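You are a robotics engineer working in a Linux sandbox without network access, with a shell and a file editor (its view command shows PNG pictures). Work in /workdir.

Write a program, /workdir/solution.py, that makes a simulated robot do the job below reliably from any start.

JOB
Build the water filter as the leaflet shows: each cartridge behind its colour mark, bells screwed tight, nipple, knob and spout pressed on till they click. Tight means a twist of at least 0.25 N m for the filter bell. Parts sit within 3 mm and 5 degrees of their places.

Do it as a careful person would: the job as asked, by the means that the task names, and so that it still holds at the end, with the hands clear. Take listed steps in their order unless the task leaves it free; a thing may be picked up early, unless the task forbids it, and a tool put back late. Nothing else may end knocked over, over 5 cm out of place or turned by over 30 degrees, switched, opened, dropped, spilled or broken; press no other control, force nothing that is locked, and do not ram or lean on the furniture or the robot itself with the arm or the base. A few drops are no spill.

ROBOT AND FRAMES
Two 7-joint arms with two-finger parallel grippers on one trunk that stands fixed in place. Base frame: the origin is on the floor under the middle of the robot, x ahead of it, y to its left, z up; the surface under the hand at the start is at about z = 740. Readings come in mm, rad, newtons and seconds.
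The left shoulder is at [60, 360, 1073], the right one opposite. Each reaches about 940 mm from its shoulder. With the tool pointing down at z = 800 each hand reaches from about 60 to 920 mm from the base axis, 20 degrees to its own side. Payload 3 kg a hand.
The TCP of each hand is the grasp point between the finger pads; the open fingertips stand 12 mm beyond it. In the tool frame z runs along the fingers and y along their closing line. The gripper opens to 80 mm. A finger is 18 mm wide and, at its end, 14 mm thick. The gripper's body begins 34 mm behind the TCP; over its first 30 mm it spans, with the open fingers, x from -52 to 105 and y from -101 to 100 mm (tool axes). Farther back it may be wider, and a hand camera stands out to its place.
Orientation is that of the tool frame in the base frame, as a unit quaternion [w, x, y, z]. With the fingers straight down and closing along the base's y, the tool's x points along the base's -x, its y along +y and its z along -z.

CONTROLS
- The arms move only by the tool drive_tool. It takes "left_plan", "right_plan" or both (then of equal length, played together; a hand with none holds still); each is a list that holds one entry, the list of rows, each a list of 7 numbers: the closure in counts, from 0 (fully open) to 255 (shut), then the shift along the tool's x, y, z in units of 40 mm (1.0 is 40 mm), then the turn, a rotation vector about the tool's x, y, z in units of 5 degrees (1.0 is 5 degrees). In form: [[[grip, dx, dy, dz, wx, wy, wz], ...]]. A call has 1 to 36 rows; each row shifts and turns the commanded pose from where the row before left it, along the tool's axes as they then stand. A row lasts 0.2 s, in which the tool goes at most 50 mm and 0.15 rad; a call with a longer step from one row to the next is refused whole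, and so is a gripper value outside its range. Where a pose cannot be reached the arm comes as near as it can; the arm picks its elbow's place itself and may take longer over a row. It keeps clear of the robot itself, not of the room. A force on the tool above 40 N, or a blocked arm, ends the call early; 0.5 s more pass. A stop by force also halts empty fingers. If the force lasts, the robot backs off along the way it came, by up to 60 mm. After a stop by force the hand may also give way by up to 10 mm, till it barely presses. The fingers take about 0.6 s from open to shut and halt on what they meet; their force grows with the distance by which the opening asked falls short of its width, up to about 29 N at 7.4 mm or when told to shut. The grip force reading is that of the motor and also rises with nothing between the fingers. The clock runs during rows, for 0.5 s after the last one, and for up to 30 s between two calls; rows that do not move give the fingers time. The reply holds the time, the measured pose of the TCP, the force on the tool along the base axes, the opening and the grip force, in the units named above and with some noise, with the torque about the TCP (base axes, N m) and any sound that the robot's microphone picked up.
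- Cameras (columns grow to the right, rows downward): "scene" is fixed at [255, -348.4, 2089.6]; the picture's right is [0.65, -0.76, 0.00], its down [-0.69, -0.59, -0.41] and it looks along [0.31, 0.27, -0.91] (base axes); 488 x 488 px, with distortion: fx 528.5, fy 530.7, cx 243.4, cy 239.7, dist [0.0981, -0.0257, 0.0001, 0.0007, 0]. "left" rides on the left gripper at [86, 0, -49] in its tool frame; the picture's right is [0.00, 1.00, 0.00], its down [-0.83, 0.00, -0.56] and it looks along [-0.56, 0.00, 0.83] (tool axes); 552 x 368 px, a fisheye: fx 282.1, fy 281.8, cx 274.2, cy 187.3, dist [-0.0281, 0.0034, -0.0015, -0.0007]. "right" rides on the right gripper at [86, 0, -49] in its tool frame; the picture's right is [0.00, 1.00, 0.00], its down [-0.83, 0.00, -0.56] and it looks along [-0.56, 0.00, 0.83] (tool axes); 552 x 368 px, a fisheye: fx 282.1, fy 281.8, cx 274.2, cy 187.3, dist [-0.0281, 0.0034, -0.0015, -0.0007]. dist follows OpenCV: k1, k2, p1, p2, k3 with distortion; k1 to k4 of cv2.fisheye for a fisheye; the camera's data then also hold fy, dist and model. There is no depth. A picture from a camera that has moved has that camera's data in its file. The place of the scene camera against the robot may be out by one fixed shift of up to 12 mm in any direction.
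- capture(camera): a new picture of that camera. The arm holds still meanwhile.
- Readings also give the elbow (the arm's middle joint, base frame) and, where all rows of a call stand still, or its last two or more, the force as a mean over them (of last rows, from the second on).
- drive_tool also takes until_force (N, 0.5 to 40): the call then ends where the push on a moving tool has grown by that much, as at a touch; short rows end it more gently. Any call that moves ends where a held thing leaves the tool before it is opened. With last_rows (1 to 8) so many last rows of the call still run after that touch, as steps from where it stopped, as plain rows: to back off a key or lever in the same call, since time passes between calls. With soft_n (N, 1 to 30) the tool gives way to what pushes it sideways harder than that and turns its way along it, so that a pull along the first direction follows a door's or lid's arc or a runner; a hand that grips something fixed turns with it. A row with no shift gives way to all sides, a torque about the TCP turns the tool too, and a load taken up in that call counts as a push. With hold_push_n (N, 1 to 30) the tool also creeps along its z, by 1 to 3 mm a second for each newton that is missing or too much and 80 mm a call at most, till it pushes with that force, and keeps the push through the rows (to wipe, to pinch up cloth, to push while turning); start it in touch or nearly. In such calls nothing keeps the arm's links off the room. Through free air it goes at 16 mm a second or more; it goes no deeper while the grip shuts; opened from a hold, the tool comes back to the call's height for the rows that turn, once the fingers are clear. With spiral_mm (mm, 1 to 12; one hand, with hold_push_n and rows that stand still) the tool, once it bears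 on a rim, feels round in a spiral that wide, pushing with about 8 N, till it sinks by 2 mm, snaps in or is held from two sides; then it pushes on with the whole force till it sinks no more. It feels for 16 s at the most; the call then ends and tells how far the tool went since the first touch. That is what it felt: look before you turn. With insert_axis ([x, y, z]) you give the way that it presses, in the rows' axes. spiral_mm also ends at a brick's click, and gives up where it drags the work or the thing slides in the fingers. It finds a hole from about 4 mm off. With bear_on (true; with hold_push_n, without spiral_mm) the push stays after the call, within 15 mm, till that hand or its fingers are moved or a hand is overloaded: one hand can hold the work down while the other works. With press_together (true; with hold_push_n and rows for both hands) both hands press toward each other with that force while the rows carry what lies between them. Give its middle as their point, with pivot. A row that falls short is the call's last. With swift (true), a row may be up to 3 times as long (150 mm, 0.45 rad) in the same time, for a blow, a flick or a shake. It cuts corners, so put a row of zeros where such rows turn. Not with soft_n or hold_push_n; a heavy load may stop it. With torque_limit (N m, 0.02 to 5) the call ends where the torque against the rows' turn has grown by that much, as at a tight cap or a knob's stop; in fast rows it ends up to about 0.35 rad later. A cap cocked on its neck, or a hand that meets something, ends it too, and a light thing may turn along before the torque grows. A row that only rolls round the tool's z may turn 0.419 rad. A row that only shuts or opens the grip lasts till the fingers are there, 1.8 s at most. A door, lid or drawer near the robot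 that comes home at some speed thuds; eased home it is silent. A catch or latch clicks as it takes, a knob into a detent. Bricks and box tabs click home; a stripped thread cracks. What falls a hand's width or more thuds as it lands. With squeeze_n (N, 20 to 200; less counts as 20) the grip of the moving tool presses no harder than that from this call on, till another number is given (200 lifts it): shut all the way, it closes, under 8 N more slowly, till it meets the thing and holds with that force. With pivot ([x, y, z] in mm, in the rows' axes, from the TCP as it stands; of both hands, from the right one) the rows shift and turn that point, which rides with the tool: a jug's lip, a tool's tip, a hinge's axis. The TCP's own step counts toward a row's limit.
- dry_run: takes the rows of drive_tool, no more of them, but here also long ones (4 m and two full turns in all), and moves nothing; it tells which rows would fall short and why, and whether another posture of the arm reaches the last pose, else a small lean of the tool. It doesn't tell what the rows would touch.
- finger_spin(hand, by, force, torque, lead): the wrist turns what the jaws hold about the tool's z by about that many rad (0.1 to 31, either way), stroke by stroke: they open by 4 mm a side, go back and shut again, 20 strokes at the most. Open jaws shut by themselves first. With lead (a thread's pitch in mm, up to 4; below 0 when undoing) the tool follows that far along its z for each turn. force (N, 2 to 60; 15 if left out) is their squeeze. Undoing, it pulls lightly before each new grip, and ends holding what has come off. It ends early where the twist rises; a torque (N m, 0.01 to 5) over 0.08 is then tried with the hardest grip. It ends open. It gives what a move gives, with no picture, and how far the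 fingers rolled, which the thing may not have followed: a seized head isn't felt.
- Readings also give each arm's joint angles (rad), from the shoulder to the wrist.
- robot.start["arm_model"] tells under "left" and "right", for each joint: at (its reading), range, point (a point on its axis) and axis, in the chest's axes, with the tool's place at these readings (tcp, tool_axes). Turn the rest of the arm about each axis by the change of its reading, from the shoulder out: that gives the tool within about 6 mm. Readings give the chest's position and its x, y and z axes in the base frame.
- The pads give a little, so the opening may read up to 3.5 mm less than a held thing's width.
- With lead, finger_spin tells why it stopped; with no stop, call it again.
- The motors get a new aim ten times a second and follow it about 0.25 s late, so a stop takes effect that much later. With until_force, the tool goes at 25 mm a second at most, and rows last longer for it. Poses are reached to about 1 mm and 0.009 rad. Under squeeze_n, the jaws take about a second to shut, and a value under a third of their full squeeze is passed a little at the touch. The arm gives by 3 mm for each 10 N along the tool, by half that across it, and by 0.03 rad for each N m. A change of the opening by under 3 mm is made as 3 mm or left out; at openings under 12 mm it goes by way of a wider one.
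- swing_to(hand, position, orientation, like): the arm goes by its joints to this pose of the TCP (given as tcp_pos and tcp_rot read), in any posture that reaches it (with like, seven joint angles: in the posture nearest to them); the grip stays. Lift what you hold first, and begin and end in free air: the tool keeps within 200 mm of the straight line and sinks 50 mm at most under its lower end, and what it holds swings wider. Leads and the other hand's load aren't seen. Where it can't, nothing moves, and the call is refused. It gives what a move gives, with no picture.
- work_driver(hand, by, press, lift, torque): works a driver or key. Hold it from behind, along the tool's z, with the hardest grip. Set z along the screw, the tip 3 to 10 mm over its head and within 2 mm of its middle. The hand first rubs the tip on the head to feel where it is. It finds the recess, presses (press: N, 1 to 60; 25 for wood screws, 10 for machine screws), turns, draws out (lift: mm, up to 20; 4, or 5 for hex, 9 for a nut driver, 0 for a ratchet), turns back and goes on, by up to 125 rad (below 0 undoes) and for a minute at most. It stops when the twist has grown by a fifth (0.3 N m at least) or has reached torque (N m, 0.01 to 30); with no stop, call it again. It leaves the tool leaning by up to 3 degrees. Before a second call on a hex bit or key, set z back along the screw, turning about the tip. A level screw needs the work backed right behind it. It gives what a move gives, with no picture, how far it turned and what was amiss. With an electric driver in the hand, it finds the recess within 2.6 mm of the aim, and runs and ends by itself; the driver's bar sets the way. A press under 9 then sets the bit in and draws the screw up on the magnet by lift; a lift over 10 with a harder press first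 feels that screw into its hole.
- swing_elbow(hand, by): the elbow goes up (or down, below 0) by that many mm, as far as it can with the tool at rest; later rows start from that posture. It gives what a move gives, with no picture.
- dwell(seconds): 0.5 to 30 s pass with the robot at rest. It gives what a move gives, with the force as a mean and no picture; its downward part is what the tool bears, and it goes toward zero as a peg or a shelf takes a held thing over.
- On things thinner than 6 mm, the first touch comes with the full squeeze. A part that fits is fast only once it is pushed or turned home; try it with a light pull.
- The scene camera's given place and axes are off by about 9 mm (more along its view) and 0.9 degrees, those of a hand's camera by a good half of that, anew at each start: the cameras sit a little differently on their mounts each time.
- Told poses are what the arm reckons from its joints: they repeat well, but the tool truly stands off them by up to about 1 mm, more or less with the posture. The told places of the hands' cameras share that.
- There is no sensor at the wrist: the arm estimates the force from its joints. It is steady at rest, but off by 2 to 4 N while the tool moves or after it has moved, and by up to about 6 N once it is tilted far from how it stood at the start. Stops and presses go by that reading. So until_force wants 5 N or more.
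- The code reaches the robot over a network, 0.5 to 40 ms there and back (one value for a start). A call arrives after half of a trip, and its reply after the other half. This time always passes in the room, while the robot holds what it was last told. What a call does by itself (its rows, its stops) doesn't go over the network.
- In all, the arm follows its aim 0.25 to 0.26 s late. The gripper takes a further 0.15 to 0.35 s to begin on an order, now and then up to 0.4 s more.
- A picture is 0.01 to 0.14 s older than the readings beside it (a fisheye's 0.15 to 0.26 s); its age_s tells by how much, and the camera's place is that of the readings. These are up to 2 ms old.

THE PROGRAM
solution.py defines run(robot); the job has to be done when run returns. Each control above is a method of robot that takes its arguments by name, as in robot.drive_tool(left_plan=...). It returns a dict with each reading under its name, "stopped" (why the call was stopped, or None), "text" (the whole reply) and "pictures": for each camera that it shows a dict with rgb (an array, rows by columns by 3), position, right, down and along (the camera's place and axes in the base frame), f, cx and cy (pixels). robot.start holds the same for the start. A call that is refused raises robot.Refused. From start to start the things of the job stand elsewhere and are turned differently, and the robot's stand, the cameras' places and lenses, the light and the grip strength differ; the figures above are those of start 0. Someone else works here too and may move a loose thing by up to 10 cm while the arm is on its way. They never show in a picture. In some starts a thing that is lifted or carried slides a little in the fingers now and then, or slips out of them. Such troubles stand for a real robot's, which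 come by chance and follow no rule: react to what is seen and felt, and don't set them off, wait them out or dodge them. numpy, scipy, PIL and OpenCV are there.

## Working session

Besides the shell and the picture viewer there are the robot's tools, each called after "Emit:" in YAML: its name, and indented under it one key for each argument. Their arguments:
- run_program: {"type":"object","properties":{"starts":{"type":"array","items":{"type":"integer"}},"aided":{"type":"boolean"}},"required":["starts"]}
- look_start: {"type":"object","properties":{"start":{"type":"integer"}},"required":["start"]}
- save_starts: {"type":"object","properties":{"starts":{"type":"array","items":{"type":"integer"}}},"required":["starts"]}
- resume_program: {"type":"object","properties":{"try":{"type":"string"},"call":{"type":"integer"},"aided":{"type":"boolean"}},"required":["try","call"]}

Start 0 reads:
time_s: 0.0
left_tcp_pos: [542.3, 270.2, 1045.5]
left_tcp_rot: [0.0, 0.0, 1.0, 0.0]
left_wrist_force: [0.0, 0.0, 0.0]
left_moment: [0.0, 0.0, 0.0]
left_opening: 80.1
left_grasp_force: 0.0
left_joint angles: [0.096, -0.14, 0.086, 2.3, 0.014, 0.981, 0.173]
left_elbow: [95.9, 349.0, 1397.0]
right_tcp_pos: [548.6, -222.0, 1067.5]
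right_tcp_rot: [0.0, 0.0, 1.0, 0.0]
right_wrist_force: [0.0, 0.0, 0.0]
right_moment: [0.0, 0.0, 0.0]
right_opening: 80.1
right_grasp_force: 0.1
right_joint angles: [0.175, -0.113, 0.098, 2.211, 0.012, 1.044, 0.267]
right_elbow: [104.0, -344.0, 1396.0]
chest position: [-0.0, -0.0, 1072.9]
chest axes: [[1.0, 0.0, 0.0], [0.0, 1.0, 0.0], [0.0, 0.0, 1.0]]
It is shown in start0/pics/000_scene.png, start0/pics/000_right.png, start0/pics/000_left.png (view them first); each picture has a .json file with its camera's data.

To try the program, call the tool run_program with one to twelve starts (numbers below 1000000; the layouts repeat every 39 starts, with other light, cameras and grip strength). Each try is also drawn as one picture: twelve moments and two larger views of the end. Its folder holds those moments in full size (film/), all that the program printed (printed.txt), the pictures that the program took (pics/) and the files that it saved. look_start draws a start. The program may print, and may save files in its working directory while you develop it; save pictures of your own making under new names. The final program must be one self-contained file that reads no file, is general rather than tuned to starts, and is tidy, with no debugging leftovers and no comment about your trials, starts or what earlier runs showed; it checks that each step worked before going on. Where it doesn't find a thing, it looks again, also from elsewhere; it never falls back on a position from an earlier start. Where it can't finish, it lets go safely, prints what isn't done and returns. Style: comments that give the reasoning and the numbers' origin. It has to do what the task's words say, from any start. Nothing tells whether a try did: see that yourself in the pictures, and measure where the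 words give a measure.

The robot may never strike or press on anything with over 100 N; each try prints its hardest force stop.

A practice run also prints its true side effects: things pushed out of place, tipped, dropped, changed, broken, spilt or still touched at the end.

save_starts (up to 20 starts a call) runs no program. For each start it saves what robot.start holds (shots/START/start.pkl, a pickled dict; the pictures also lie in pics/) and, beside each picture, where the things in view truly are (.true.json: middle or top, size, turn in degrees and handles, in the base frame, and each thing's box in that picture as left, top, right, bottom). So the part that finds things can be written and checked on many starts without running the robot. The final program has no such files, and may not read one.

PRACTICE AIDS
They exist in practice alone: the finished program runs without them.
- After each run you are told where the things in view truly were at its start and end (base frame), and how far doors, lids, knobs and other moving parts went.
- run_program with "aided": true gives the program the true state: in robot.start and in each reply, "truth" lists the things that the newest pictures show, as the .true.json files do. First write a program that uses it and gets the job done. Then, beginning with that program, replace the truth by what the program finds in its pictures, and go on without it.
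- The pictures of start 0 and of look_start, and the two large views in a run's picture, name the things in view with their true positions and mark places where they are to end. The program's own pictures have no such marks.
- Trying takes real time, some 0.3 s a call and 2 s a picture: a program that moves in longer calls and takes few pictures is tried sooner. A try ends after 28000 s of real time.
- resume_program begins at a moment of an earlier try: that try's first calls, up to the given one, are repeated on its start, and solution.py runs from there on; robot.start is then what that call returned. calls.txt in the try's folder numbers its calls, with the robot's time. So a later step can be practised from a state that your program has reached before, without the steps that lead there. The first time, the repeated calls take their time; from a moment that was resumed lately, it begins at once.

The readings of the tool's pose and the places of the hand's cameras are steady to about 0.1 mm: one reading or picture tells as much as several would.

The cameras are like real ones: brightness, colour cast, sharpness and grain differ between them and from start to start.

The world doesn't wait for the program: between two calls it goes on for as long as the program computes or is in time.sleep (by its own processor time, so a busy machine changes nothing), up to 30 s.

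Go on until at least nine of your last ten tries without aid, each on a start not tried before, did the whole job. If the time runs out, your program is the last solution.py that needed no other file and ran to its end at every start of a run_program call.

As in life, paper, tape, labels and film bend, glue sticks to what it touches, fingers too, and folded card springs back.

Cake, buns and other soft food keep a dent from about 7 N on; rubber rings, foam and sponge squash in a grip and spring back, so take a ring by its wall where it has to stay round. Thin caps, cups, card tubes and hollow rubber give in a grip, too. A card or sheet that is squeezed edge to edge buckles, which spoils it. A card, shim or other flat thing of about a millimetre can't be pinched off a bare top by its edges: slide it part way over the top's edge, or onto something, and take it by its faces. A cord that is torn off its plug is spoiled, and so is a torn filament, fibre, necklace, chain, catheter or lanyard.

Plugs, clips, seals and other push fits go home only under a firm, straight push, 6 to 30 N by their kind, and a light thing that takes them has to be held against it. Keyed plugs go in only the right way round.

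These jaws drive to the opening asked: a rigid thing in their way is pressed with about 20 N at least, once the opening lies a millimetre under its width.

```bash
cd /workdir; ls -laR . | head -50; cat start0/pics/*.json; nproc; free -g; python3 -c "import cv2, numpy, scipy; print(cv2.__version__, numpy.__version__, scipy.__version__)"; python3 --version
```

```text
.:
total 16
drwxr-xr-x  4 agent agent 4096 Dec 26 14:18 .
drwxr-xr-x 22 root  root  4096 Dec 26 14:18 ..
drwxr-xr-x  2 agent agent 4096 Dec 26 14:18 pics
drwxr-xr-x  3 agent agent 4096 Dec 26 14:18 start0

./pics:
total 8
drwxr-xr-x 2 agent agent 4096 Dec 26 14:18 .
drwxr-xr-x 4 agent agent 4096 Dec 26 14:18 ..

./start0:
total 12
drwxr-xr-x 3 agent agent 4096 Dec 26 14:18 .
drwxr-xr-x 4 agent agent 4096 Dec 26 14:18 ..
drwxr-xr-x 2 agent agent 4096 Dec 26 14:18 pics

./start0/pics:
total 1052
drwxr-xr-x 2 agent agent   4096 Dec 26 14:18 .
drwxr-xr-x 3 agent agent   4096 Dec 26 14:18 ..
-rw-r--r-- 1 agent agent    271 Jan  1  1970 000_left.json
-rw-r--r-- 1 agent agent 356451 Jan  1  1970 000_left.png
-rw-r--r-- 1 agent agent    274 Jan  1  1970 000_right.json
-rw-r--r-- 1 agent agent 310605 Jan  1  1970 000_right.png
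-rw-r--r-- 1 agent agent    275 Jan  1  1970 000_scene.json
-rw-r--r-- 1 agent agent 381096 Jan  1  1970 000_scene.png
{"position": [455.7, 270.8, 1093.9], "right": [-0.0016, 1.0, 0.0003], "down": [0.8267, 0.0011, 0.5626], "along": [0.5626, 0.0012, -0.8267], "f": 282.1, "cx": 274.2, "cy": 187.3, "fy": 281.8, "dist": [-0.0281, 0.0034, -0.0015, -0.0007], "model": "fisheye", "age_s": 0.162}{"position": [462.1, -222.0, 1116.8], "right": [-0.0005, 1.0, -0.0005], "down": [0.8265, 0.0007, 0.5629], "along": [0.5629, -0.0001, -0.8265], "f": 282.1, "cx": 274.2, "cy": 187.3, "fy": 281.8, "dist": [-0.0281, 0.0034, -0.0015, -0.0007], "model": "fisheye", "age_s": 0.221}{"position": [255.0, -348.4, 2089.6], "right": [0.6517, -0.7585, 0.0], "down": [-0.6912, -0.5939, -0.4116], "along": [0.3122, 0.2683, -0.9113], "f": 528.5, "cx": 243.4, "cy": 239.7, "fy": 530.7, "dist": [0.0981, -0.0257, 0.0001, 0.0007, 0], "model": "radial", "age_s": 0.041}2
               total        used        free      shared  buff/cache   available
Mem:               3           0           3           0           0           3
Swap:              0           0           0
4.12.0 2.3.5 1.16.1
Python 3.13.15
```

View /workdir/start0/pics/000_scene.png

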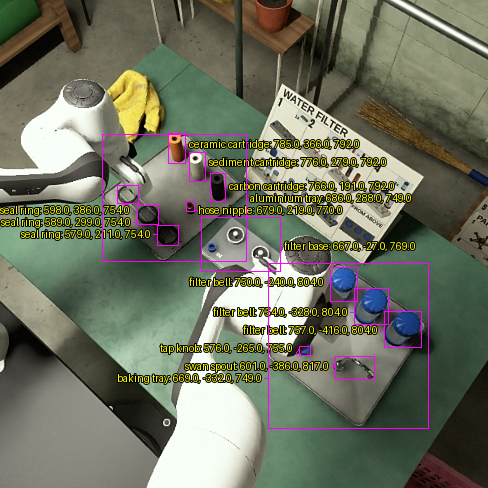

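View /workdir/start0/pics/000_right.png

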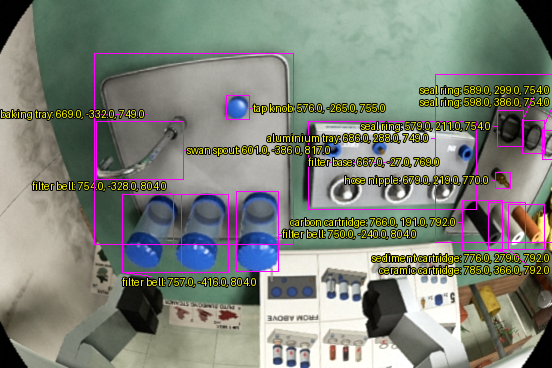

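View /workdir/start0/pics/000_left.png

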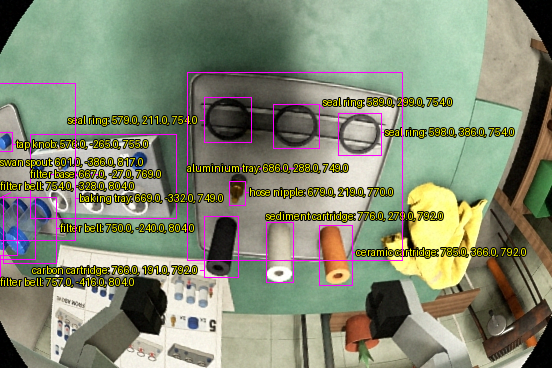

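Emit:
save_starts:
  starts: [0,1,2,3,4,5,6,7,8,9,10,11,12,13,14,15,16,17,18,19]

```text
shots/0: start.pkl, pics/000_scene.true.json, pics/000_right.true.json, pics/000_left.true.json
shots/1: start.pkl, pics/000_scene.true.json, pics/000_right.true.json, pics/000_left.true.json
shots/2: start.pkl, pics/000_scene.true.json, pics/000_right.true.json, pics/000_left.true.json
shots/3: start.pkl, pics/000_scene.true.json, pics/000_right.true.json, pics/000_left.true.json
shots/4: start.pkl, pics/000_scene.true.json, pics/000_right.true.json, pics/000_left.true.json
shots/5: start.pkl, pics/000_scene.true.json, pics/000_right.true.json, pics/000_left.true.json
shots/6: start.pkl, pics/000_scene.true.json, pics/000_right.true.json, pics/000_left.true.json
shots/7: start.pkl, pics/000_scene.true.json, pics/000_right.true.json, pics/000_left.true.json
shots/8: start.pkl, pics/000_scene.true.json, pics/000_right.true.json, pics/000_left.true.json
shots/9: start.pkl, pics/000_scene.true.json, pics/000_right.true.json, pics/000_left.true.json
shots/10: start.pkl, pics/000_scene.true.json, pics/000_right.true.json, pics/000_left.true.json
shots/11: start.pkl, pics/000_scene.true.json, pics/000_right.true.json, pics/000_left.true.json
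shots/12: start.pkl, pics/000_scene.true.json, pics/000_right.true.json, pics/000_left.true.json
shots/13: start.pkl, pics/000_scene.true.json, pics/000_right.true.json, pics/000_left.true.json
shots/14: start.pkl, pics/000_scene.true.json, pics/000_right.true.json, pics/000_left.true.json
shots/15: start.pkl, pics/000_scene.true.json, pics/000_right.true.json, pics/000_left.true.json
shots/16: start.pkl, pics/000_scene.true.json, pics/000_right.true.json, pics/000_left.true.json
shots/17: start.pkl, pics/000_scene.true.json, pics/000_right.true.json, pics/000_left.true.json
shots/18: start.pkl, pics/000_scene.true.json, pics/000_right.true.json, pics/000_left.true.json
shots/19: start.pkl, pics/000_scene.true.json, pics/000_right.true.json, pics/000_left.true.json
```

```bash
cd /workdir; ls -R shots/0; cat shots/0/pics/000_scene.true.json; echo; python3 -c "
import pickle
s=pickle.load(open('shots/0/start.pkl','rb'))
for k,v in s.items():
    if k!='pictures': print(k,':',v)
for k,v in s['pictures'].items():
    print(k,{a:(b if a!='rgb' else b.shape) for a,b in v.items()})
"
```

```text
shots/0:
pics
start.pkl

shots/0/pics:
000_left.json
000_left.png
000_left.true.json
000_right.json
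000_right.png
000_right.true.json
000_scene.json
000_scene.png
000_scene.true.json
{"time_s": 0.0, "things": [{"name": "filter base", "centre": [667.0, -27.0, 769.0], "size": [270.0, 130.0, 58.0], "yaw": -89.0, "tilt": 0, "foot_top_z": [740.0, 798.0], "box": [201, 217, 280, 271]}, {"name": "seal ring", "centre": [598.0, 386.0, 754.0], "size": [58.0, 58.0, 4.0], "yaw": -96.0, "tilt": 0, "foot_top_z": [752.0, 756.0], "box": [117, 185, 138, 203]}, {"name": "sediment cartridge", "centre": [776.0, 279.0, 792.0], "size": [36.0, 36.0, 96.0], "yaw": -96.0, "tilt": 0, "foot_top_z": [744.0, 840.0], "box": [189, 152, 205, 181]}, {"name": "seal ring", "centre": [589.0, 299.0, 754.0], "size": [58.0, 58.0, 4.0], "yaw": -96.0, "tilt": 0, "foot_top_z": [752.0, 756.0], "box": [137, 205, 158, 224]}, {"name": "carbon cartridge", "centre": [766.0, 191.0, 792.0], "size": [36.0, 36.0, 96.0], "yaw": -96.0, "tilt": 0, "foot_top_z": [744.0, 840.0], "box": [210, 173, 225, 201]}, {"name": "seal ring", "centre": [579.0, 211.0, 754.0], "size": [58.0, 58.0, 4.0], "yaw": -96.0, "tilt": 0, "foot_top_z": [752.0, 756.0], "box": [157, 225, 178, 245]}, {"name": "ceramic cartridge", "centre": [785.0, 366.0, 792.0], "size": [36.0, 36.0, 96.0], "yaw": -96.0, "tilt": 0, "foot_top_z": [744.0, 840.0], "box": [168, 133, 185, 163]}, {"name": "filter bell", "centre": [750.0, -240.0, 804.0], "size": [58.0, 58.0, 120.0], "yaw": -88.0, "tilt": 0, "foot_top_z": [744.0, 864.0], "box": [330, 267, 357, 301]}, {"name": "filter bell", "centre": [754.0, -328.0, 804.0], "size": [58.0, 58.0, 120.0], "yaw": -88.0, "tilt": 0, "foot_top_z": [744.0, 864.0], "box": [354, 288, 388, 324]}, {"name": "filter bell", "centre": [757.0, -416.0, 804.0], "size": [58.0, 58.0, 120.0], "yaw": -88.0, "tilt": 0, "foot_top_z": [744.0, 864.0], "box":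 [384, 311, 421, 347]}, {"name": "hose nipple", "centre": [679.0, 219.0, 770.0], "size": [20.0, 20.0, 48.0], "yaw": -96.0, "tilt": 0, "foot_top_z": [746.0, 794.0], "box": [186, 201, 194, 211]}, {"name": "swan spout", "centre": [601.0, -386.0, 817.0], "size": [20.0, 78.0, 143.0], "yaw": 2.0, "tilt": 2, "foot_top_z": [744.0, 890.0], "box": [335, 356, 374, 379]}, {"name": "tap knob", "centre": [576.0, -265.0, 755.0], "size": [27.0, 27.0, 22.0], "yaw": -88.0, "tilt": 0, "foot_top_z": [744.0, 766.0], "box": [299, 346, 310, 355]}, {"name": "aluminium tray", "centre": [686.0, 288.0, 749.0], "size": [280.0, 320.0, 18.0], "yaw": -96.0, "tilt": 0, "foot_top_z": [740.0, 758.0], "box": [102, 134, 246, 261]}, {"name": "baking tray", "centre": [669.0, -332.0, 749.0], "size": [280.0, 320.0, 18.0], "yaw": -88.0, "tilt": 0, "foot_top_z": [740.0, 758.0], "box": [268, 263, 428, 428]}]}
stopped : None
text : time_s: 0.0
left_tcp_pos: [542.3, 270.2, 1045.5]
left_tcp_rot: [0.0, 0.0, 1.0, 0.0]
left_wrist_force: [0.0, 0.0, 0.0]
left_moment: [0.0, 0.0, 0.0]
left_opening: 80.1
left_grasp_force: 0.0
left_joint angles: [0.096, -0.14, 0.086, 2.3, 0.014, 0.981, 0.173]
left_elbow: [95.9, 349.0, 1397.0]
right_tcp_pos: [548.6, -222.0, 1067.5]
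right_tcp_rot: [0.0, 0.0, 1.0, 0.0]
right_wrist_force: [0.0, 0.0, 0.0]
right_moment: [0.0, 0.0, 0.0]
right_opening: 80.1
right_grasp_force: 0.1
right_joint angles: [0.175, -0.113, 0.098, 2.211, 0.012, 1.044, 0.267]
right_elbow: [104.0, -344.0, 1396.0]
chest position: [-0.0, -0.0, 1072.9]
chest axes: [[1.0, 0.0, 0.0], [0.0, 1.0, 0.0], [0.0, 0.0, 1.0]]
time_s : 0.0
left_tcp_pos : [542.3, 270.2, 1045.5]
left_tcp_rot : [0.0, 0.0, 1.0, 0.0]
left_wrist_force : [0.0, 0.0, 0.0]
left_moment : [0.0, 0.0, 0.0]
left_opening : 80.1
left_grasp_force : 0.0
left_joint angles : [0.096, -0.14, 0.086, 2.3, 0.014, 0.981, 0.173]
left_elbow : [95.9, 349.0, 1397.0]
right_tcp_pos : [548.6, -222.0, 1067.5]
right_tcp_rot : [0.0, 0.0, 1.0, 0.0]
right_wrist_force : [0.0, 0.0, 0.0]
right_moment : [0.0, 0.0, 0.0]
right_opening : 80.1
right_grasp_force : 0.1
right_joint angles : [0.175, -0.113, 0.098, 2.211, 0.012, 1.044, 0.267]
right_elbow : [104.0, -344.0, 1396.0]
chest position : [-0.0, -0.0, 1072.9]
chest axes : [[1.0, 0.0, 0.0], [0.0, 1.0, 0.0], [0.0, 0.0, 1.0]]
arm_model : {'left': {'at': [0.09582, -0.14032, 0.08622, 2.30069, 0.01466, 0.98088, 0.17349], 'range': [[-2.86234, 2.86234], [-1.72788, 1.72788], [-2.86234, 2.86234], [0.10472, 3.03687], [-2.86234, 2.86234], [-0.57596, 3.12414], [-3.64774, 2.07694]], 'point': [[60.0, 360.0, 0.0], [60.0, 360.0, 0.0], [16.0, 364.2, 312.9], [96.3, 349.4, 324.4], [455.7, 285.3, 179.3], [455.7, 285.3, 179.3], [542.3, 270.1, 72.3]], 'axis': [[0.0, 0.0, -1.0], [0.0956, 0.9954, 0.0], [0.1392, -0.0134, -0.9902], [0.1802, 0.9836, 0.0121], [-0.8185, 0.1432, 0.5564], [0.1723, 0.9851, -0.0001], [0.0, 0.0001, 1.0]], 'slides': [False, False, False, False, False, False, False], 'tcp': [542.3, 270.1, -27.7], 'tool_axes': [[-1.0, -0.0004, 0.0], [-0.0004, 1.0, -0.0001], [0.0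, -0.0001, -1.0]]}, 'right': {'at': [0.17523, -0.1138, 0.09774, 2.21116, 0.01187, 1.04371, 0.26704], 'range': [[-2.86234, 2.86234], [-1.72788, 1.72788], [-2.86234, 2.86234], [0.10472, 3.03687], [-2.86234, 2.86234], [-0.57596, 3.12414], [-3.64774, 2.07694]], 'point': [[60.0, -360.0, 0.0], [60.0, -360.0, 0.0], [24.7, -366.3, 314.0], [103.6, -344.1, 323.3], [463.6, -245.0, 201.4], [463.6, -245.0, 201.4], [548.5, -221.9, 94.4]], 'axis': [[0.0, 0.0, 1.0], [-0.1744, 0.9847, 0.0], [-0.1118, -0.0198, 0.9935], [-0.2689, 0.9631, -0.0111], [0.8339, 0.2271, -0.5031], [-0.2632, 0.9647, -0.0009], [0.0002, -0.0009, -1.0]], 'slides': [False, False, False, False, False, False, False], 'tcp': [548.5, -222.0, -5.6], 'tool_axes': [[-1.0, 0.0007, -0.0002], [0.0007, 1.0, -0.0009], [0.0002, -0.0009, -1.0]]}}
scene {'position': array([ 255. , -348.4, 2089.6]), 'right': array([ 0.6517, -0.7585,  0.    ]), 'down': array([-0.6912, -0.5939, -0.4116]), 'along': array([ 0.3122,  0.2683, -0.9113]), 'f': 528.5, 'cx': 243.4, 'cy': 239.7, 'fy': 530.7, 'dist': array([ 0.0981, -0.0257,  0.0001,  0.0007,  0.    ]), 'model': 'radial', 'age_s': 0.041, 'rgb': (488, 488, 3)}
right {'position': array([ 462.1, -222. , 1116.8]), 'right': array([-5.e-04,  1.e+00, -5.e-04]), 'down': array([8.265e-01, 7.000e-04, 5.629e-01]), 'along': array([ 5.629e-01, -1.000e-04, -8.265e-01]), 'f': 282.1, 'cx': 274.2, 'cy': 187.3, 'fy': 281.8, 'dist': array([-0.0281,  0.0034, -0.0015, -0.0007]), 'model': 'fisheye', 'age_s': 0.221, 'rgb': (368, 552, 3)}
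left {'position': array([ 455.7,  270.8, 1093.9]), 'right': array([-1.6e-03,  1.0e+00,  3.0e-04]), 'down': array([0.8267, 0.0011, 0.5626]), 'along': array([ 0.5626,  0.0012, -0.8267]), 'f': 282.1, 'cx': 274.2, 'cy': 187.3, 'fy': 281.8, 'dist': array([-0.0281,  0.0034, -0.0015, -0.0007]), 'model': 'fisheye', 'age_s': 0.162, 'rgb': (368, 552, 3)}
```

Emit:
save_starts:
  starts: [20,21,22,23,24,25,26,27,28,29,30,31,32,33,34,35,36,37,38]

```text
shots/20: start.pkl, pics/000_scene.true.json, pics/000_right.true.json, pics/000_left.true.json
shots/21: start.pkl, pics/000_scene.true.json, pics/000_right.true.json, pics/000_left.true.json
shots/22: start.pkl, pics/000_scene.true.json, pics/000_right.true.json, pics/000_left.true.json
shots/23: start.pkl, pics/000_scene.true.json, pics/000_right.true.json, pics/000_left.true.json
shots/24: start.pkl, pics/000_scene.true.json, pics/000_right.true.json, pics/000_left.true.json
shots/25: start.pkl, pics/000_scene.true.json, pics/000_right.true.json, pics/000_left.true.json
shots/26: start.pkl, pics/000_scene.true.json, pics/000_right.true.json, pics/000_left.true.json
shots/27: start.pkl, pics/000_scene.true.json, pics/000_right.true.json, pics/000_left.true.json
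shots/28: start.pkl, pics/000_scene.true.json, pics/000_right.true.json, pics/000_left.true.json
shots/29: start.pkl, pics/000_scene.true.json, pics/000_right.true.json, pics/000_left.true.json
shots/30: start.pkl, pics/000_scene.true.json, pics/000_right.true.json, pics/000_left.true.json
shots/31: start.pkl, pics/000_scene.true.json, pics/000_right.true.json, pics/000_left.true.json
shots/32: start.pkl, pics/000_scene.true.json, pics/000_right.true.json, pics/000_left.true.json
shots/33: start.pkl, pics/000_scene.true.json, pics/000_right.true.json, pics/000_left.true.json
shots/34: start.pkl, pics/000_scene.true.json, pics/000_right.true.json, pics/000_left.true.json
shots/35: start.pkl, pics/000_scene.true.json, pics/000_right.true.json, pics/000_left.true.json
shots/36: start.pkl, pics/000_scene.true.json, pics/000_right.true.json, pics/000_left.true.json
shots/37: start.pkl, pics/000_scene.true.json, pics/000_right.true.json, pics/000_left.true.json
shots/38: start.pkl, pics/000_scene.true.json, pics/000_right.true.json, pics/000_left.true.json
```

```bash
cd /workdir; mkdir -p v; python3 -c "
import cv2, numpy as np
for c in ['scene','left','right']:
    im=cv2.imread(f'shots/0/pics/000_{c}.png')
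    cv2.imwrite(f'v/s0_{c}.png',cv2.resize(im,None,fx=2.5,fy=2.5,interpolation=cv2.INTER_CUBIC))
ims=[cv2.imread(f'shots/{i}/pics/000_scene.png') for i in range(1,13)]
cv2.imwrite('v/scenes.png',np.vstack([np.hstack(ims[i*4:i*4+4]) for i in range(3)]))
"
python3 - <<'E'
import json
for s in range(39):
    T={}
    for c in ['scene','left','right']:
        for t in json.load(open(f'/workdir/shots/{s}/pics/000_{c}.true.json'))['things']:
            T[(t['name'],tuple(t['centre']))]=t
    print(s,len(T))
    for k,t in sorted(T.items()):
        if s<3 or t['name'] in('filter base',) or 'tray' in t['name']: print('   ',t['name'],t['centre'],t['size'],t['yaw'],t['tilt'],t['foot_top_z'])
E
```

```text
0 15
    aluminium tray [686.0, 288.0, 749.0] [280.0, 320.0, 18.0] -96.0 0 [740.0, 758.0]
    baking tray [669.0, -332.0, 749.0] [280.0, 320.0, 18.0] -88.0 0 [740.0, 758.0]
    carbon cartridge [766.0, 191.0, 792.0] [36.0, 36.0, 96.0] -96.0 0 [744.0, 840.0]
    ceramic cartridge [785.0, 366.0, 792.0] [36.0, 36.0, 96.0] -96.0 0 [744.0, 840.0]
    filter base [667.0, -27.0, 769.0] [270.0, 130.0, 58.0] -89.0 0 [740.0, 798.0]
    filter bell [750.0, -240.0, 804.0] [58.0, 58.0, 120.0] -88.0 0 [744.0, 864.0]
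    filter bell [754.0, -328.0, 804.0] [58.0, 58.0, 120.0] -88.0 0 [744.0, 864.0]
    filter bell [757.0, -416.0, 804.0] [58.0, 58.0, 120.0] -88.0 0 [744.0, 864.0]
    hose nipple [679.0, 219.0, 770.0] [20.0, 20.0, 48.0] -96.0 0 [746.0, 794.0]
    seal ring [579.0, 211.0, 754.0] [58.0, 58.0, 4.0] -96.0 0 [752.0, 756.0]
    seal ring [589.0, 299.0, 754.0] [58.0, 58.0, 4.0] -96.0 0 [752.0, 756.0]
    seal ring [598.0, 386.0, 754.0] [58.0, 58.0, 4.0] -96.0 0 [752.0, 756.0]
    sediment cartridge [776.0, 279.0, 792.0] [36.0, 36.0, 96.0] -96.0 0 [744.0, 840.0]
    swan spout [601.0, -386.0, 817.0] [20.0, 78.0, 143.0] 2.0 2 [744.0, 890.0]
    tap knob [576.0, -265.0, 755.0] [27.0, 27.0, 22.0] -88.0 0 [744.0, 766.0]
1 15
    aluminium tray [678.0, 298.0, 749.0] [280.0, 320.0, 18.0] -98.0 0 [740.0, 758.0]
    baking tray [678.0, -344.0, 749.0] [280.0, 320.0, 18.0] -95.0 0 [740.0, 758.0]
    carbon cartridge [755.0, 199.0, 792.0] [36.0, 36.0, 96.0] -98.0 0 [744.0, 840.0]
    ceramic cartridge [779.0, 373.0, 792.0] [36.0, 36.0, 96.0] -98.0 0 [744.0, 840.0]
    filter base [648.0, -26.0, 769.0] [270.0, 130.0, 58.0] -96.0 0 [740.0, 798.0]
    filter bell [756.0, -439.0, 804.0] [58.0, 58.0, 120.0] -95.0 0 [744.0, 864.0]
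    filter bell [763.0, -351.0, 804.0] [58.0, 58.0, 120.0] -95.0 0 [744.0, 864.0]
    filter bell [771.0, -263.0, 804.0] [58.0, 58.0, 120.0] -95.0 0 [744.0, 864.0]
    hose nipple [668.0, 229.0, 770.0] [20.0, 20.0, 48.0] -98.0 0 [746.0, 794.0]
    seal ring [569.0, 224.0, 754.0] [58.0, 58.0, 4.0] -98.0 0 [752.0, 756.0]
    seal ring [581.0, 312.0, 754.0] [58.0, 58.0, 4.0] -98.0 0 [752.0, 756.0]
    seal ring [593.0, 399.0, 754.0] [58.0, 58.0, 4.0] -98.0 0 [752.0, 756.0]
    sediment cartridge [767.0, 286.0, 792.0] [36.0, 36.0, 96.0] -98.0 0 [744.0, 840.0]
    swan spout [604.0, -389.0, 817.0] [20.0, 78.0, 143.0] -5.0 2 [744.0, 890.0]
    tap knob [595.0, -266.0, 755.0] [27.0, 27.0, 22.0] -95.0 0 [744.0, 766.0]
2 15
    aluminium tray [688.0, 348.0, 749.0] [280.0, 320.0, 18.0] -100.0 0 [740.0, 758.0]
    baking tray [663.0, -284.0, 749.0] [280.0, 320.0, 18.0] -92.0 0 [740.0, 758.0]
    carbon cartridge [762.0, 246.0, 792.0] [36.0, 36.0, 96.0] -100.0 0 [744.0, 840.0]
    ceramic cartridge [792.0, 419.0, 792.0] [36.0, 36.0, 96.0] -100.0 0 [744.0, 840.0]
    filter base [671.0, 21.0, 769.0] [270.0, 130.0, 58.0] -89.0 0 [740.0, 798.0]
    filter bell [745.0, -375.0, 804.0] [58.0, 58.0, 120.0] -92.0 0 [744.0, 864.0]
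    filter bell [748.0, -288.0, 804.0] [58.0, 58.0, 120.0] -92.0 0 [744.0, 864.0]
    filter bell [752.0, -200.0, 804.0] [58.0, 58.0, 120.0] -92.0 0 [744.0, 864.0]
    hose nipple [677.0, 279.0, 770.0] [20.0, 20.0, 48.0] -100.0 0 [746.0, 794.0]
    seal ring [577.0, 277.0, 754.0] [58.0, 58.0, 4.0] -100.0 0 [752.0, 756.0]
    seal ring [592.0, 364.0, 754.0] [58.0, 58.0, 4.0] -100.0 0 [752.0, 756.0]
    seal ring [607.0, 451.0, 754.0] [58.0, 58.0, 4.0] -100.0 0 [752.0, 756.0]
    sediment cartridge [777.0, 333.0, 792.0] [36.0, 36.0, 96.0] -100.0 0 [744.0, 840.0]
    swan spout [591.0, -333.0, 817.0] [20.0, 78.0, 143.0] -2.0 2 [744.0, 890.0]
    tap knob [576.0, -211.0, 755.0] [27.0, 27.0, 22.0] -92.0 0 [744.0, 766.0]
3 15
    aluminium tray [690.0, 284.0, 749.0] [280.0, 320.0, 18.0] -102.0 0 [740.0, 758.0]
    baking tray [673.0, -351.0, 749.0] [280.0, 320.0, 18.0] -93.0 0 [740.0, 758.0]
    filter base [660.0, -20.0, 769.0] [270.0, 130.0, 58.0] -90.0 0 [740.0, 798.0]
4 15
    aluminium tray [740.0, 284.0, 749.0] [280.0, 320.0, 18.0] -102.0 0 [740.0, 758.0]
    baking tray [731.0, -346.0, 749.0] [280.0, 320.0, 18.0] -91.0 0 [740.0, 758.0]
    filter base [726.0, -24.0, 769.0] [270.0, 130.0, 58.0] -92.0 0 [740.0, 798.0]
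5 16
    aluminium tray [740.0, 334.0, 749.0] [280.0, 320.0, 18.0] -102.0 0 [740.0, 758.0]
    baking tray [740.0, -275.0, 749.0] [280.0, 320.0, 18.0] -90.0 0 [740.0, 758.0]
    filter base [709.0, 24.0, 769.0] [270.0, 130.0, 58.0] -92.0 0 [740.0, 798.0]
6 15
    aluminium tray [671.0, 308.0, 749.0] [280.0, 320.0, 18.0] -93.0 0 [740.0, 758.0]
    baking tray [680.0, -345.0, 749.0] [280.0, 320.0, 18.0] -94.0 0 [740.0, 758.0]
    filter base [652.0, -25.0, 769.0] [270.0, 130.0, 58.0] -93.0 0 [740.0, 798.0]
7 14
    aluminium tray [740.0, 334.0, 749.0] [280.0, 320.0, 18.0] -102.0 0 [740.0, 758.0]
    filter base [710.0, 30.0, 769.0] [270.0, 130.0, 58.0] -90.0 0 [740.0, 798.0]
8 14
    baking tray [726.0, -228.0, 749.0] [280.0, 320.0, 18.0] -89.0 0 [740.0, 758.0]
    filter base [682.0, 72.0, 769.0] [270.0, 130.0, 58.0] -86.0 0 [740.0, 798.0]
9 15
    aluminium tray [740.0, 234.0, 749.0] [280.0, 320.0, 18.0] -102.0 0 [740.0, 758.0]
    baking tray [733.0, -368.0, 749.0] [280.0, 320.0, 18.0] -92.0 0 [740.0, 758.0]
    filter base [710.0, -70.0, 769.0] [270.0, 130.0, 58.0] -90.0 0 [740.0, 798.0]
10 16
    aluminium tray [669.0, 192.0, 749.0] [280.0, 320.0, 18.0] -99.0 0 [740.0, 758.0]
    baking tray [672.0, -428.0, 749.0] [280.0, 320.0, 18.0] -90.0 0 [740.0, 758.0]
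    filter base [660.0, -128.0, 769.0] [270.0, 130.0, 58.0] -91.0 0 [740.0, 798.0]
11 15
    aluminium tray [690.0, 284.0, 749.0] [280.0, 320.0, 18.0] -102.0 0 [740.0, 758.0]
    baking tray [664.0, -343.0, 749.0] [280.0, 320.0, 18.0] -93.0 0 [740.0, 758.0]
    filter base [645.0, -26.0, 769.0] [270.0, 130.0, 58.0] -89.0 0 [740.0, 798.0]
12 14
    aluminium tray [731.0, 246.0, 749.0] [280.0, 320.0, 18.0] -91.0 0 [740.0, 758.0]
    filter base [737.0, -81.0, 769.0] [270.0, 130.0, 58.0] -89.0 0 [740.0, 798.0]
13 15
    aluminium tray [766.0, 356.0, 749.0] [280.0, 320.0, 18.0] -93.0 0 [740.0, 758.0]
    baking tray [768.0, -304.0, 749.0] [280.0, 320.0, 18.0] -84.0 0 [740.0, 758.0]
    filter base [761.0, 17.0, 769.0] [270.0, 130.0, 58.0] -89.0 0 [740.0, 798.0]
14 15
    aluminium tray [690.0, 284.0, 749.0] [280.0, 320.0, 18.0] -102.0 0 [740.0, 758.0]
    baking tray [680.0, -328.0, 749.0] [280.0, 320.0, 18.0] -89.0 0 [740.0, 758.0]
    filter base [666.0, -32.0, 769.0] [270.0, 130.0, 58.0] -91.0 0 [740.0, 798.0]
15 15
    aluminium tray [690.0, 284.0, 749.0] [280.0, 320.0, 18.0] -102.0 0 [740.0, 758.0]
    baking tray [672.0, -348.0, 749.0] [280.0, 320.0, 18.0] -96.0 0 [740.0, 758.0]
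    filter base [640.0, -27.0, 769.0] [270.0, 130.0, 58.0] -95.0 0 [740.0, 798.0]
16 15
    aluminium tray [684.0, 290.0, 749.0] [280.0, 320.0, 18.0] -100.0 0 [740.0, 758.0]
    baking tray [664.0, -339.0, 749.0] [280.0, 320.0, 18.0] -86.0 0 [740.0, 758.0]
    filter base [649.0, -24.0, 769.0] [270.0, 130.0, 58.0] -91.0 0 [740.0, 798.0]
17 15
    aluminium tray [743.0, 354.0, 749.0] [280.0, 320.0, 18.0] -96.0 0 [740.0, 758.0]
    baking tray [727.0, -290.0, 749.0] [280.0, 320.0, 18.0] -86.0 0 [740.0, 758.0]
    filter base [726.0, 22.0, 769.0] [270.0, 130.0, 58.0] -94.0 0 [740.0, 798.0]
18 15
    aluminium tray [740.0, 384.0, 749.0] [280.0, 320.0, 18.0] -102.0 0 [740.0, 758.0]
    baking tray [715.0, -251.0, 749.0] [280.0, 320.0, 18.0] -96.0 0 [740.0, 758.0]
    filter base [710.0, 80.0, 769.0] [270.0, 130.0, 58.0] -90.0 0 [740.0, 798.0]
19 15
    aluminium tray [740.0, 284.0, 749.0] [280.0, 320.0, 18.0] -102.0 0 [740.0, 758.0]
    baking tray [727.0, -346.0, 749.0] [280.0, 320.0, 18.0] -86.0 0 [740.0, 758.0]
    filter base [716.0, -27.0, 769.0] [270.0, 130.0, 58.0] -92.0 0 [740.0, 798.0]
20 15
    aluminium tray [690.0, 284.0, 749.0] [280.0, 320.0, 18.0] -102.0 0 [740.0, 758.0]
    baking tray [661.0, -334.0, 749.0] [280.0, 320.0, 18.0] -96.0 0 [740.0, 758.0]
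    filter base [660.0, -20.0, 769.0] [270.0, 130.0, 58.0] -90.0 0 [740.0, 798.0]
21 15
    aluminium tray [740.0, 334.0, 749.0] [280.0, 320.0, 18.0] -102.0 0 [740.0, 758.0]
    baking tray [732.0, -283.0, 749.0] [280.0, 320.0, 18.0] -92.0 0 [740.0, 758.0]
    filter base [711.0, 26.0, 769.0] [270.0, 130.0, 58.0] -87.0 0 [740.0, 798.0]
22 15
    aluminium tray [731.0, 191.0, 749.0] [280.0, 320.0, 18.0] -102.0 0 [740.0, 758.0]
    baking tray [740.0, -425.0, 749.0] [280.0, 320.0, 18.0] -90.0 0 [740.0, 758.0]
    filter base [691.0, -131.0, 769.0] [270.0, 130.0, 58.0] -92.0 0 [740.0, 798.0]
23 16
    aluminium tray [674.0, 346.0, 749.0] [280.0, 320.0, 18.0] -98.0 0 [740.0, 758.0]
    baking tray [664.0, -279.0, 749.0] [280.0, 320.0, 18.0] -91.0 0 [740.0, 758.0]
    filter base [662.0, 20.0, 769.0] [270.0, 130.0, 58.0] -92.0 0 [740.0, 798.0]
24 15
    aluminium tray [725.0, 246.0, 749.0] [280.0, 320.0, 18.0] -98.0 0 [740.0, 758.0]
    baking tray [728.0, -385.0, 749.0] [280.0, 320.0, 18.0] -95.0 0 [740.0, 758.0]
    filter base [723.0, -76.0, 769.0] [270.0, 130.0, 58.0] -87.0 0 [740.0, 798.0]
25 14
    aluminium tray [740.0, 284.0, 749.0] [280.0, 320.0, 18.0] -102.0 0 [740.0, 758.0]
    filter base [734.0, -32.0, 769.0] [270.0, 130.0, 58.0] -90.0 0 [740.0, 798.0]
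26 15
    aluminium tray [690.0, 284.0, 749.0] [280.0, 320.0, 18.0] -102.0 0 [740.0, 758.0]
    baking tray [674.0, -334.0, 749.0] [280.0, 320.0, 18.0] -87.0 0 [740.0, 758.0]
    filter base [639.0, -29.0, 769.0] [270.0, 130.0, 58.0] -90.0 0 [740.0, 798.0]
27 15
    aluminium tray [740.0, 384.0, 749.0] [280.0, 320.0, 18.0] -102.0 0 [740.0, 758.0]
    baking tray [717.0, -233.0, 749.0] [280.0, 320.0, 18.0] -94.0 0 [740.0, 758.0]
    filter base [722.0, 75.0, 769.0] [270.0, 130.0, 58.0] -94.0 0 [740.0, 798.0]
28 15
    aluminium tray [667.0, 301.0, 749.0] [280.0, 320.0, 18.0] -99.0 0 [740.0, 758.0]
    baking tray [676.0, -346.0, 749.0] [280.0, 320.0, 18.0] -93.0 0 [740.0, 758.0]
    filter base [646.0, -25.0, 769.0] [270.0, 130.0, 58.0] -87.0 0 [740.0, 798.0]
29 15
    aluminium tray [740.0, 334.0, 749.0] [280.0, 320.0, 18.0] -102.0 0 [740.0, 758.0]
    baking tray [713.0, -304.0, 749.0] [280.0, 320.0, 18.0] -87.0 0 [740.0, 758.0]
    filter base [714.0, 26.0, 769.0] [270.0, 130.0, 58.0] -94.0 0 [740.0, 798.0]
30 15
    aluminium tray [690.0, 234.0, 749.0] [280.0, 320.0, 18.0] -102.0 0 [740.0, 758.0]
    baking tray [669.0, -396.0, 749.0] [280.0, 320.0, 18.0] -86.0 0 [740.0, 758.0]
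    filter base [636.0, -72.0, 769.0] [270.0, 130.0, 58.0] -89.0 0 [740.0, 798.0]
31 15
    aluminium tray [666.0, 413.0, 749.0] [280.0, 320.0, 18.0] -88.0 0 [740.0, 758.0]
    baking tray [662.0, -244.0, 749.0] [280.0, 320.0, 18.0] -94.0 0 [740.0, 758.0]
    filter base [641.0, 70.0, 769.0] [270.0, 130.0, 58.0] -90.0 0 [740.0, 798.0]
32 14
    aluminium tray [690.0, 184.0, 749.0] [280.0, 320.0, 18.0] -102.0 0 [740.0, 758.0]
    filter base [660.0, -120.0, 769.0] [270.0, 130.0, 58.0] -90.0 0 [740.0, 798.0]
33 15
    aluminium tray [679.0, 355.0, 749.0] [280.0, 320.0, 18.0] -97.0 0 [740.0, 758.0]
    baking tray [684.0, -284.0, 749.0] [280.0, 320.0, 18.0] -88.0 0 [740.0, 758.0]
    filter base [648.0, 23.0, 769.0] [270.0, 130.0, 58.0] -88.0 0 [740.0, 798.0]
34 16
    aluminium tray [675.0, 294.0, 749.0] [280.0, 320.0, 18.0] -99.0 0 [740.0, 758.0]
    baking tray [676.0, -345.0, 749.0] [280.0, 320.0, 18.0] -84.0 0 [740.0, 758.0]
    filter base [668.0, -27.0, 769.0] [270.0, 130.0, 58.0] -88.0 0 [740.0, 798.0]
35 15
    aluminium tray [727.0, 339.0, 749.0] [280.0, 320.0, 18.0] -98.0 0 [740.0, 758.0]
    baking tray [715.0, -294.0, 749.0] [280.0, 320.0, 18.0] -96.0 0 [740.0, 758.0]
    filter base [710.0, 30.0, 769.0] [270.0, 130.0, 58.0] -90.0 0 [740.0, 798.0]
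36 14
    aluminium tray [690.0, 284.0, 749.0] [280.0, 320.0, 18.0] -102.0 0 [740.0, 758.0]
    filter base [664.0, -25.0, 769.0] [270.0, 130.0, 58.0] -86.0 0 [740.0, 798.0]
37 15
    aluminium tray [725.0, 247.0, 749.0] [280.0, 320.0, 18.0] -100.0 0 [740.0, 758.0]
    baking tray [736.0, -389.0, 749.0] [280.0, 320.0, 18.0] -90.0 0 [740.0, 758.0]
    filter base [695.0, -76.0, 769.0] [270.0, 130.0, 58.0] -86.0 0 [740.0, 798.0]
38 15
    aluminium tray [698.0, 198.0, 749.0] [280.0, 320.0, 18.0] -97.0 0 [740.0, 758.0]
    baking tray [690.0, -425.0, 749.0] [280.0, 320.0, 18.0] -90.0 0 [740.0, 758.0]
    filter base [666.0, -125.0, 769.0] [270.0, 130.0, 58.0] -94.0 0 [740.0, 798.0]
```

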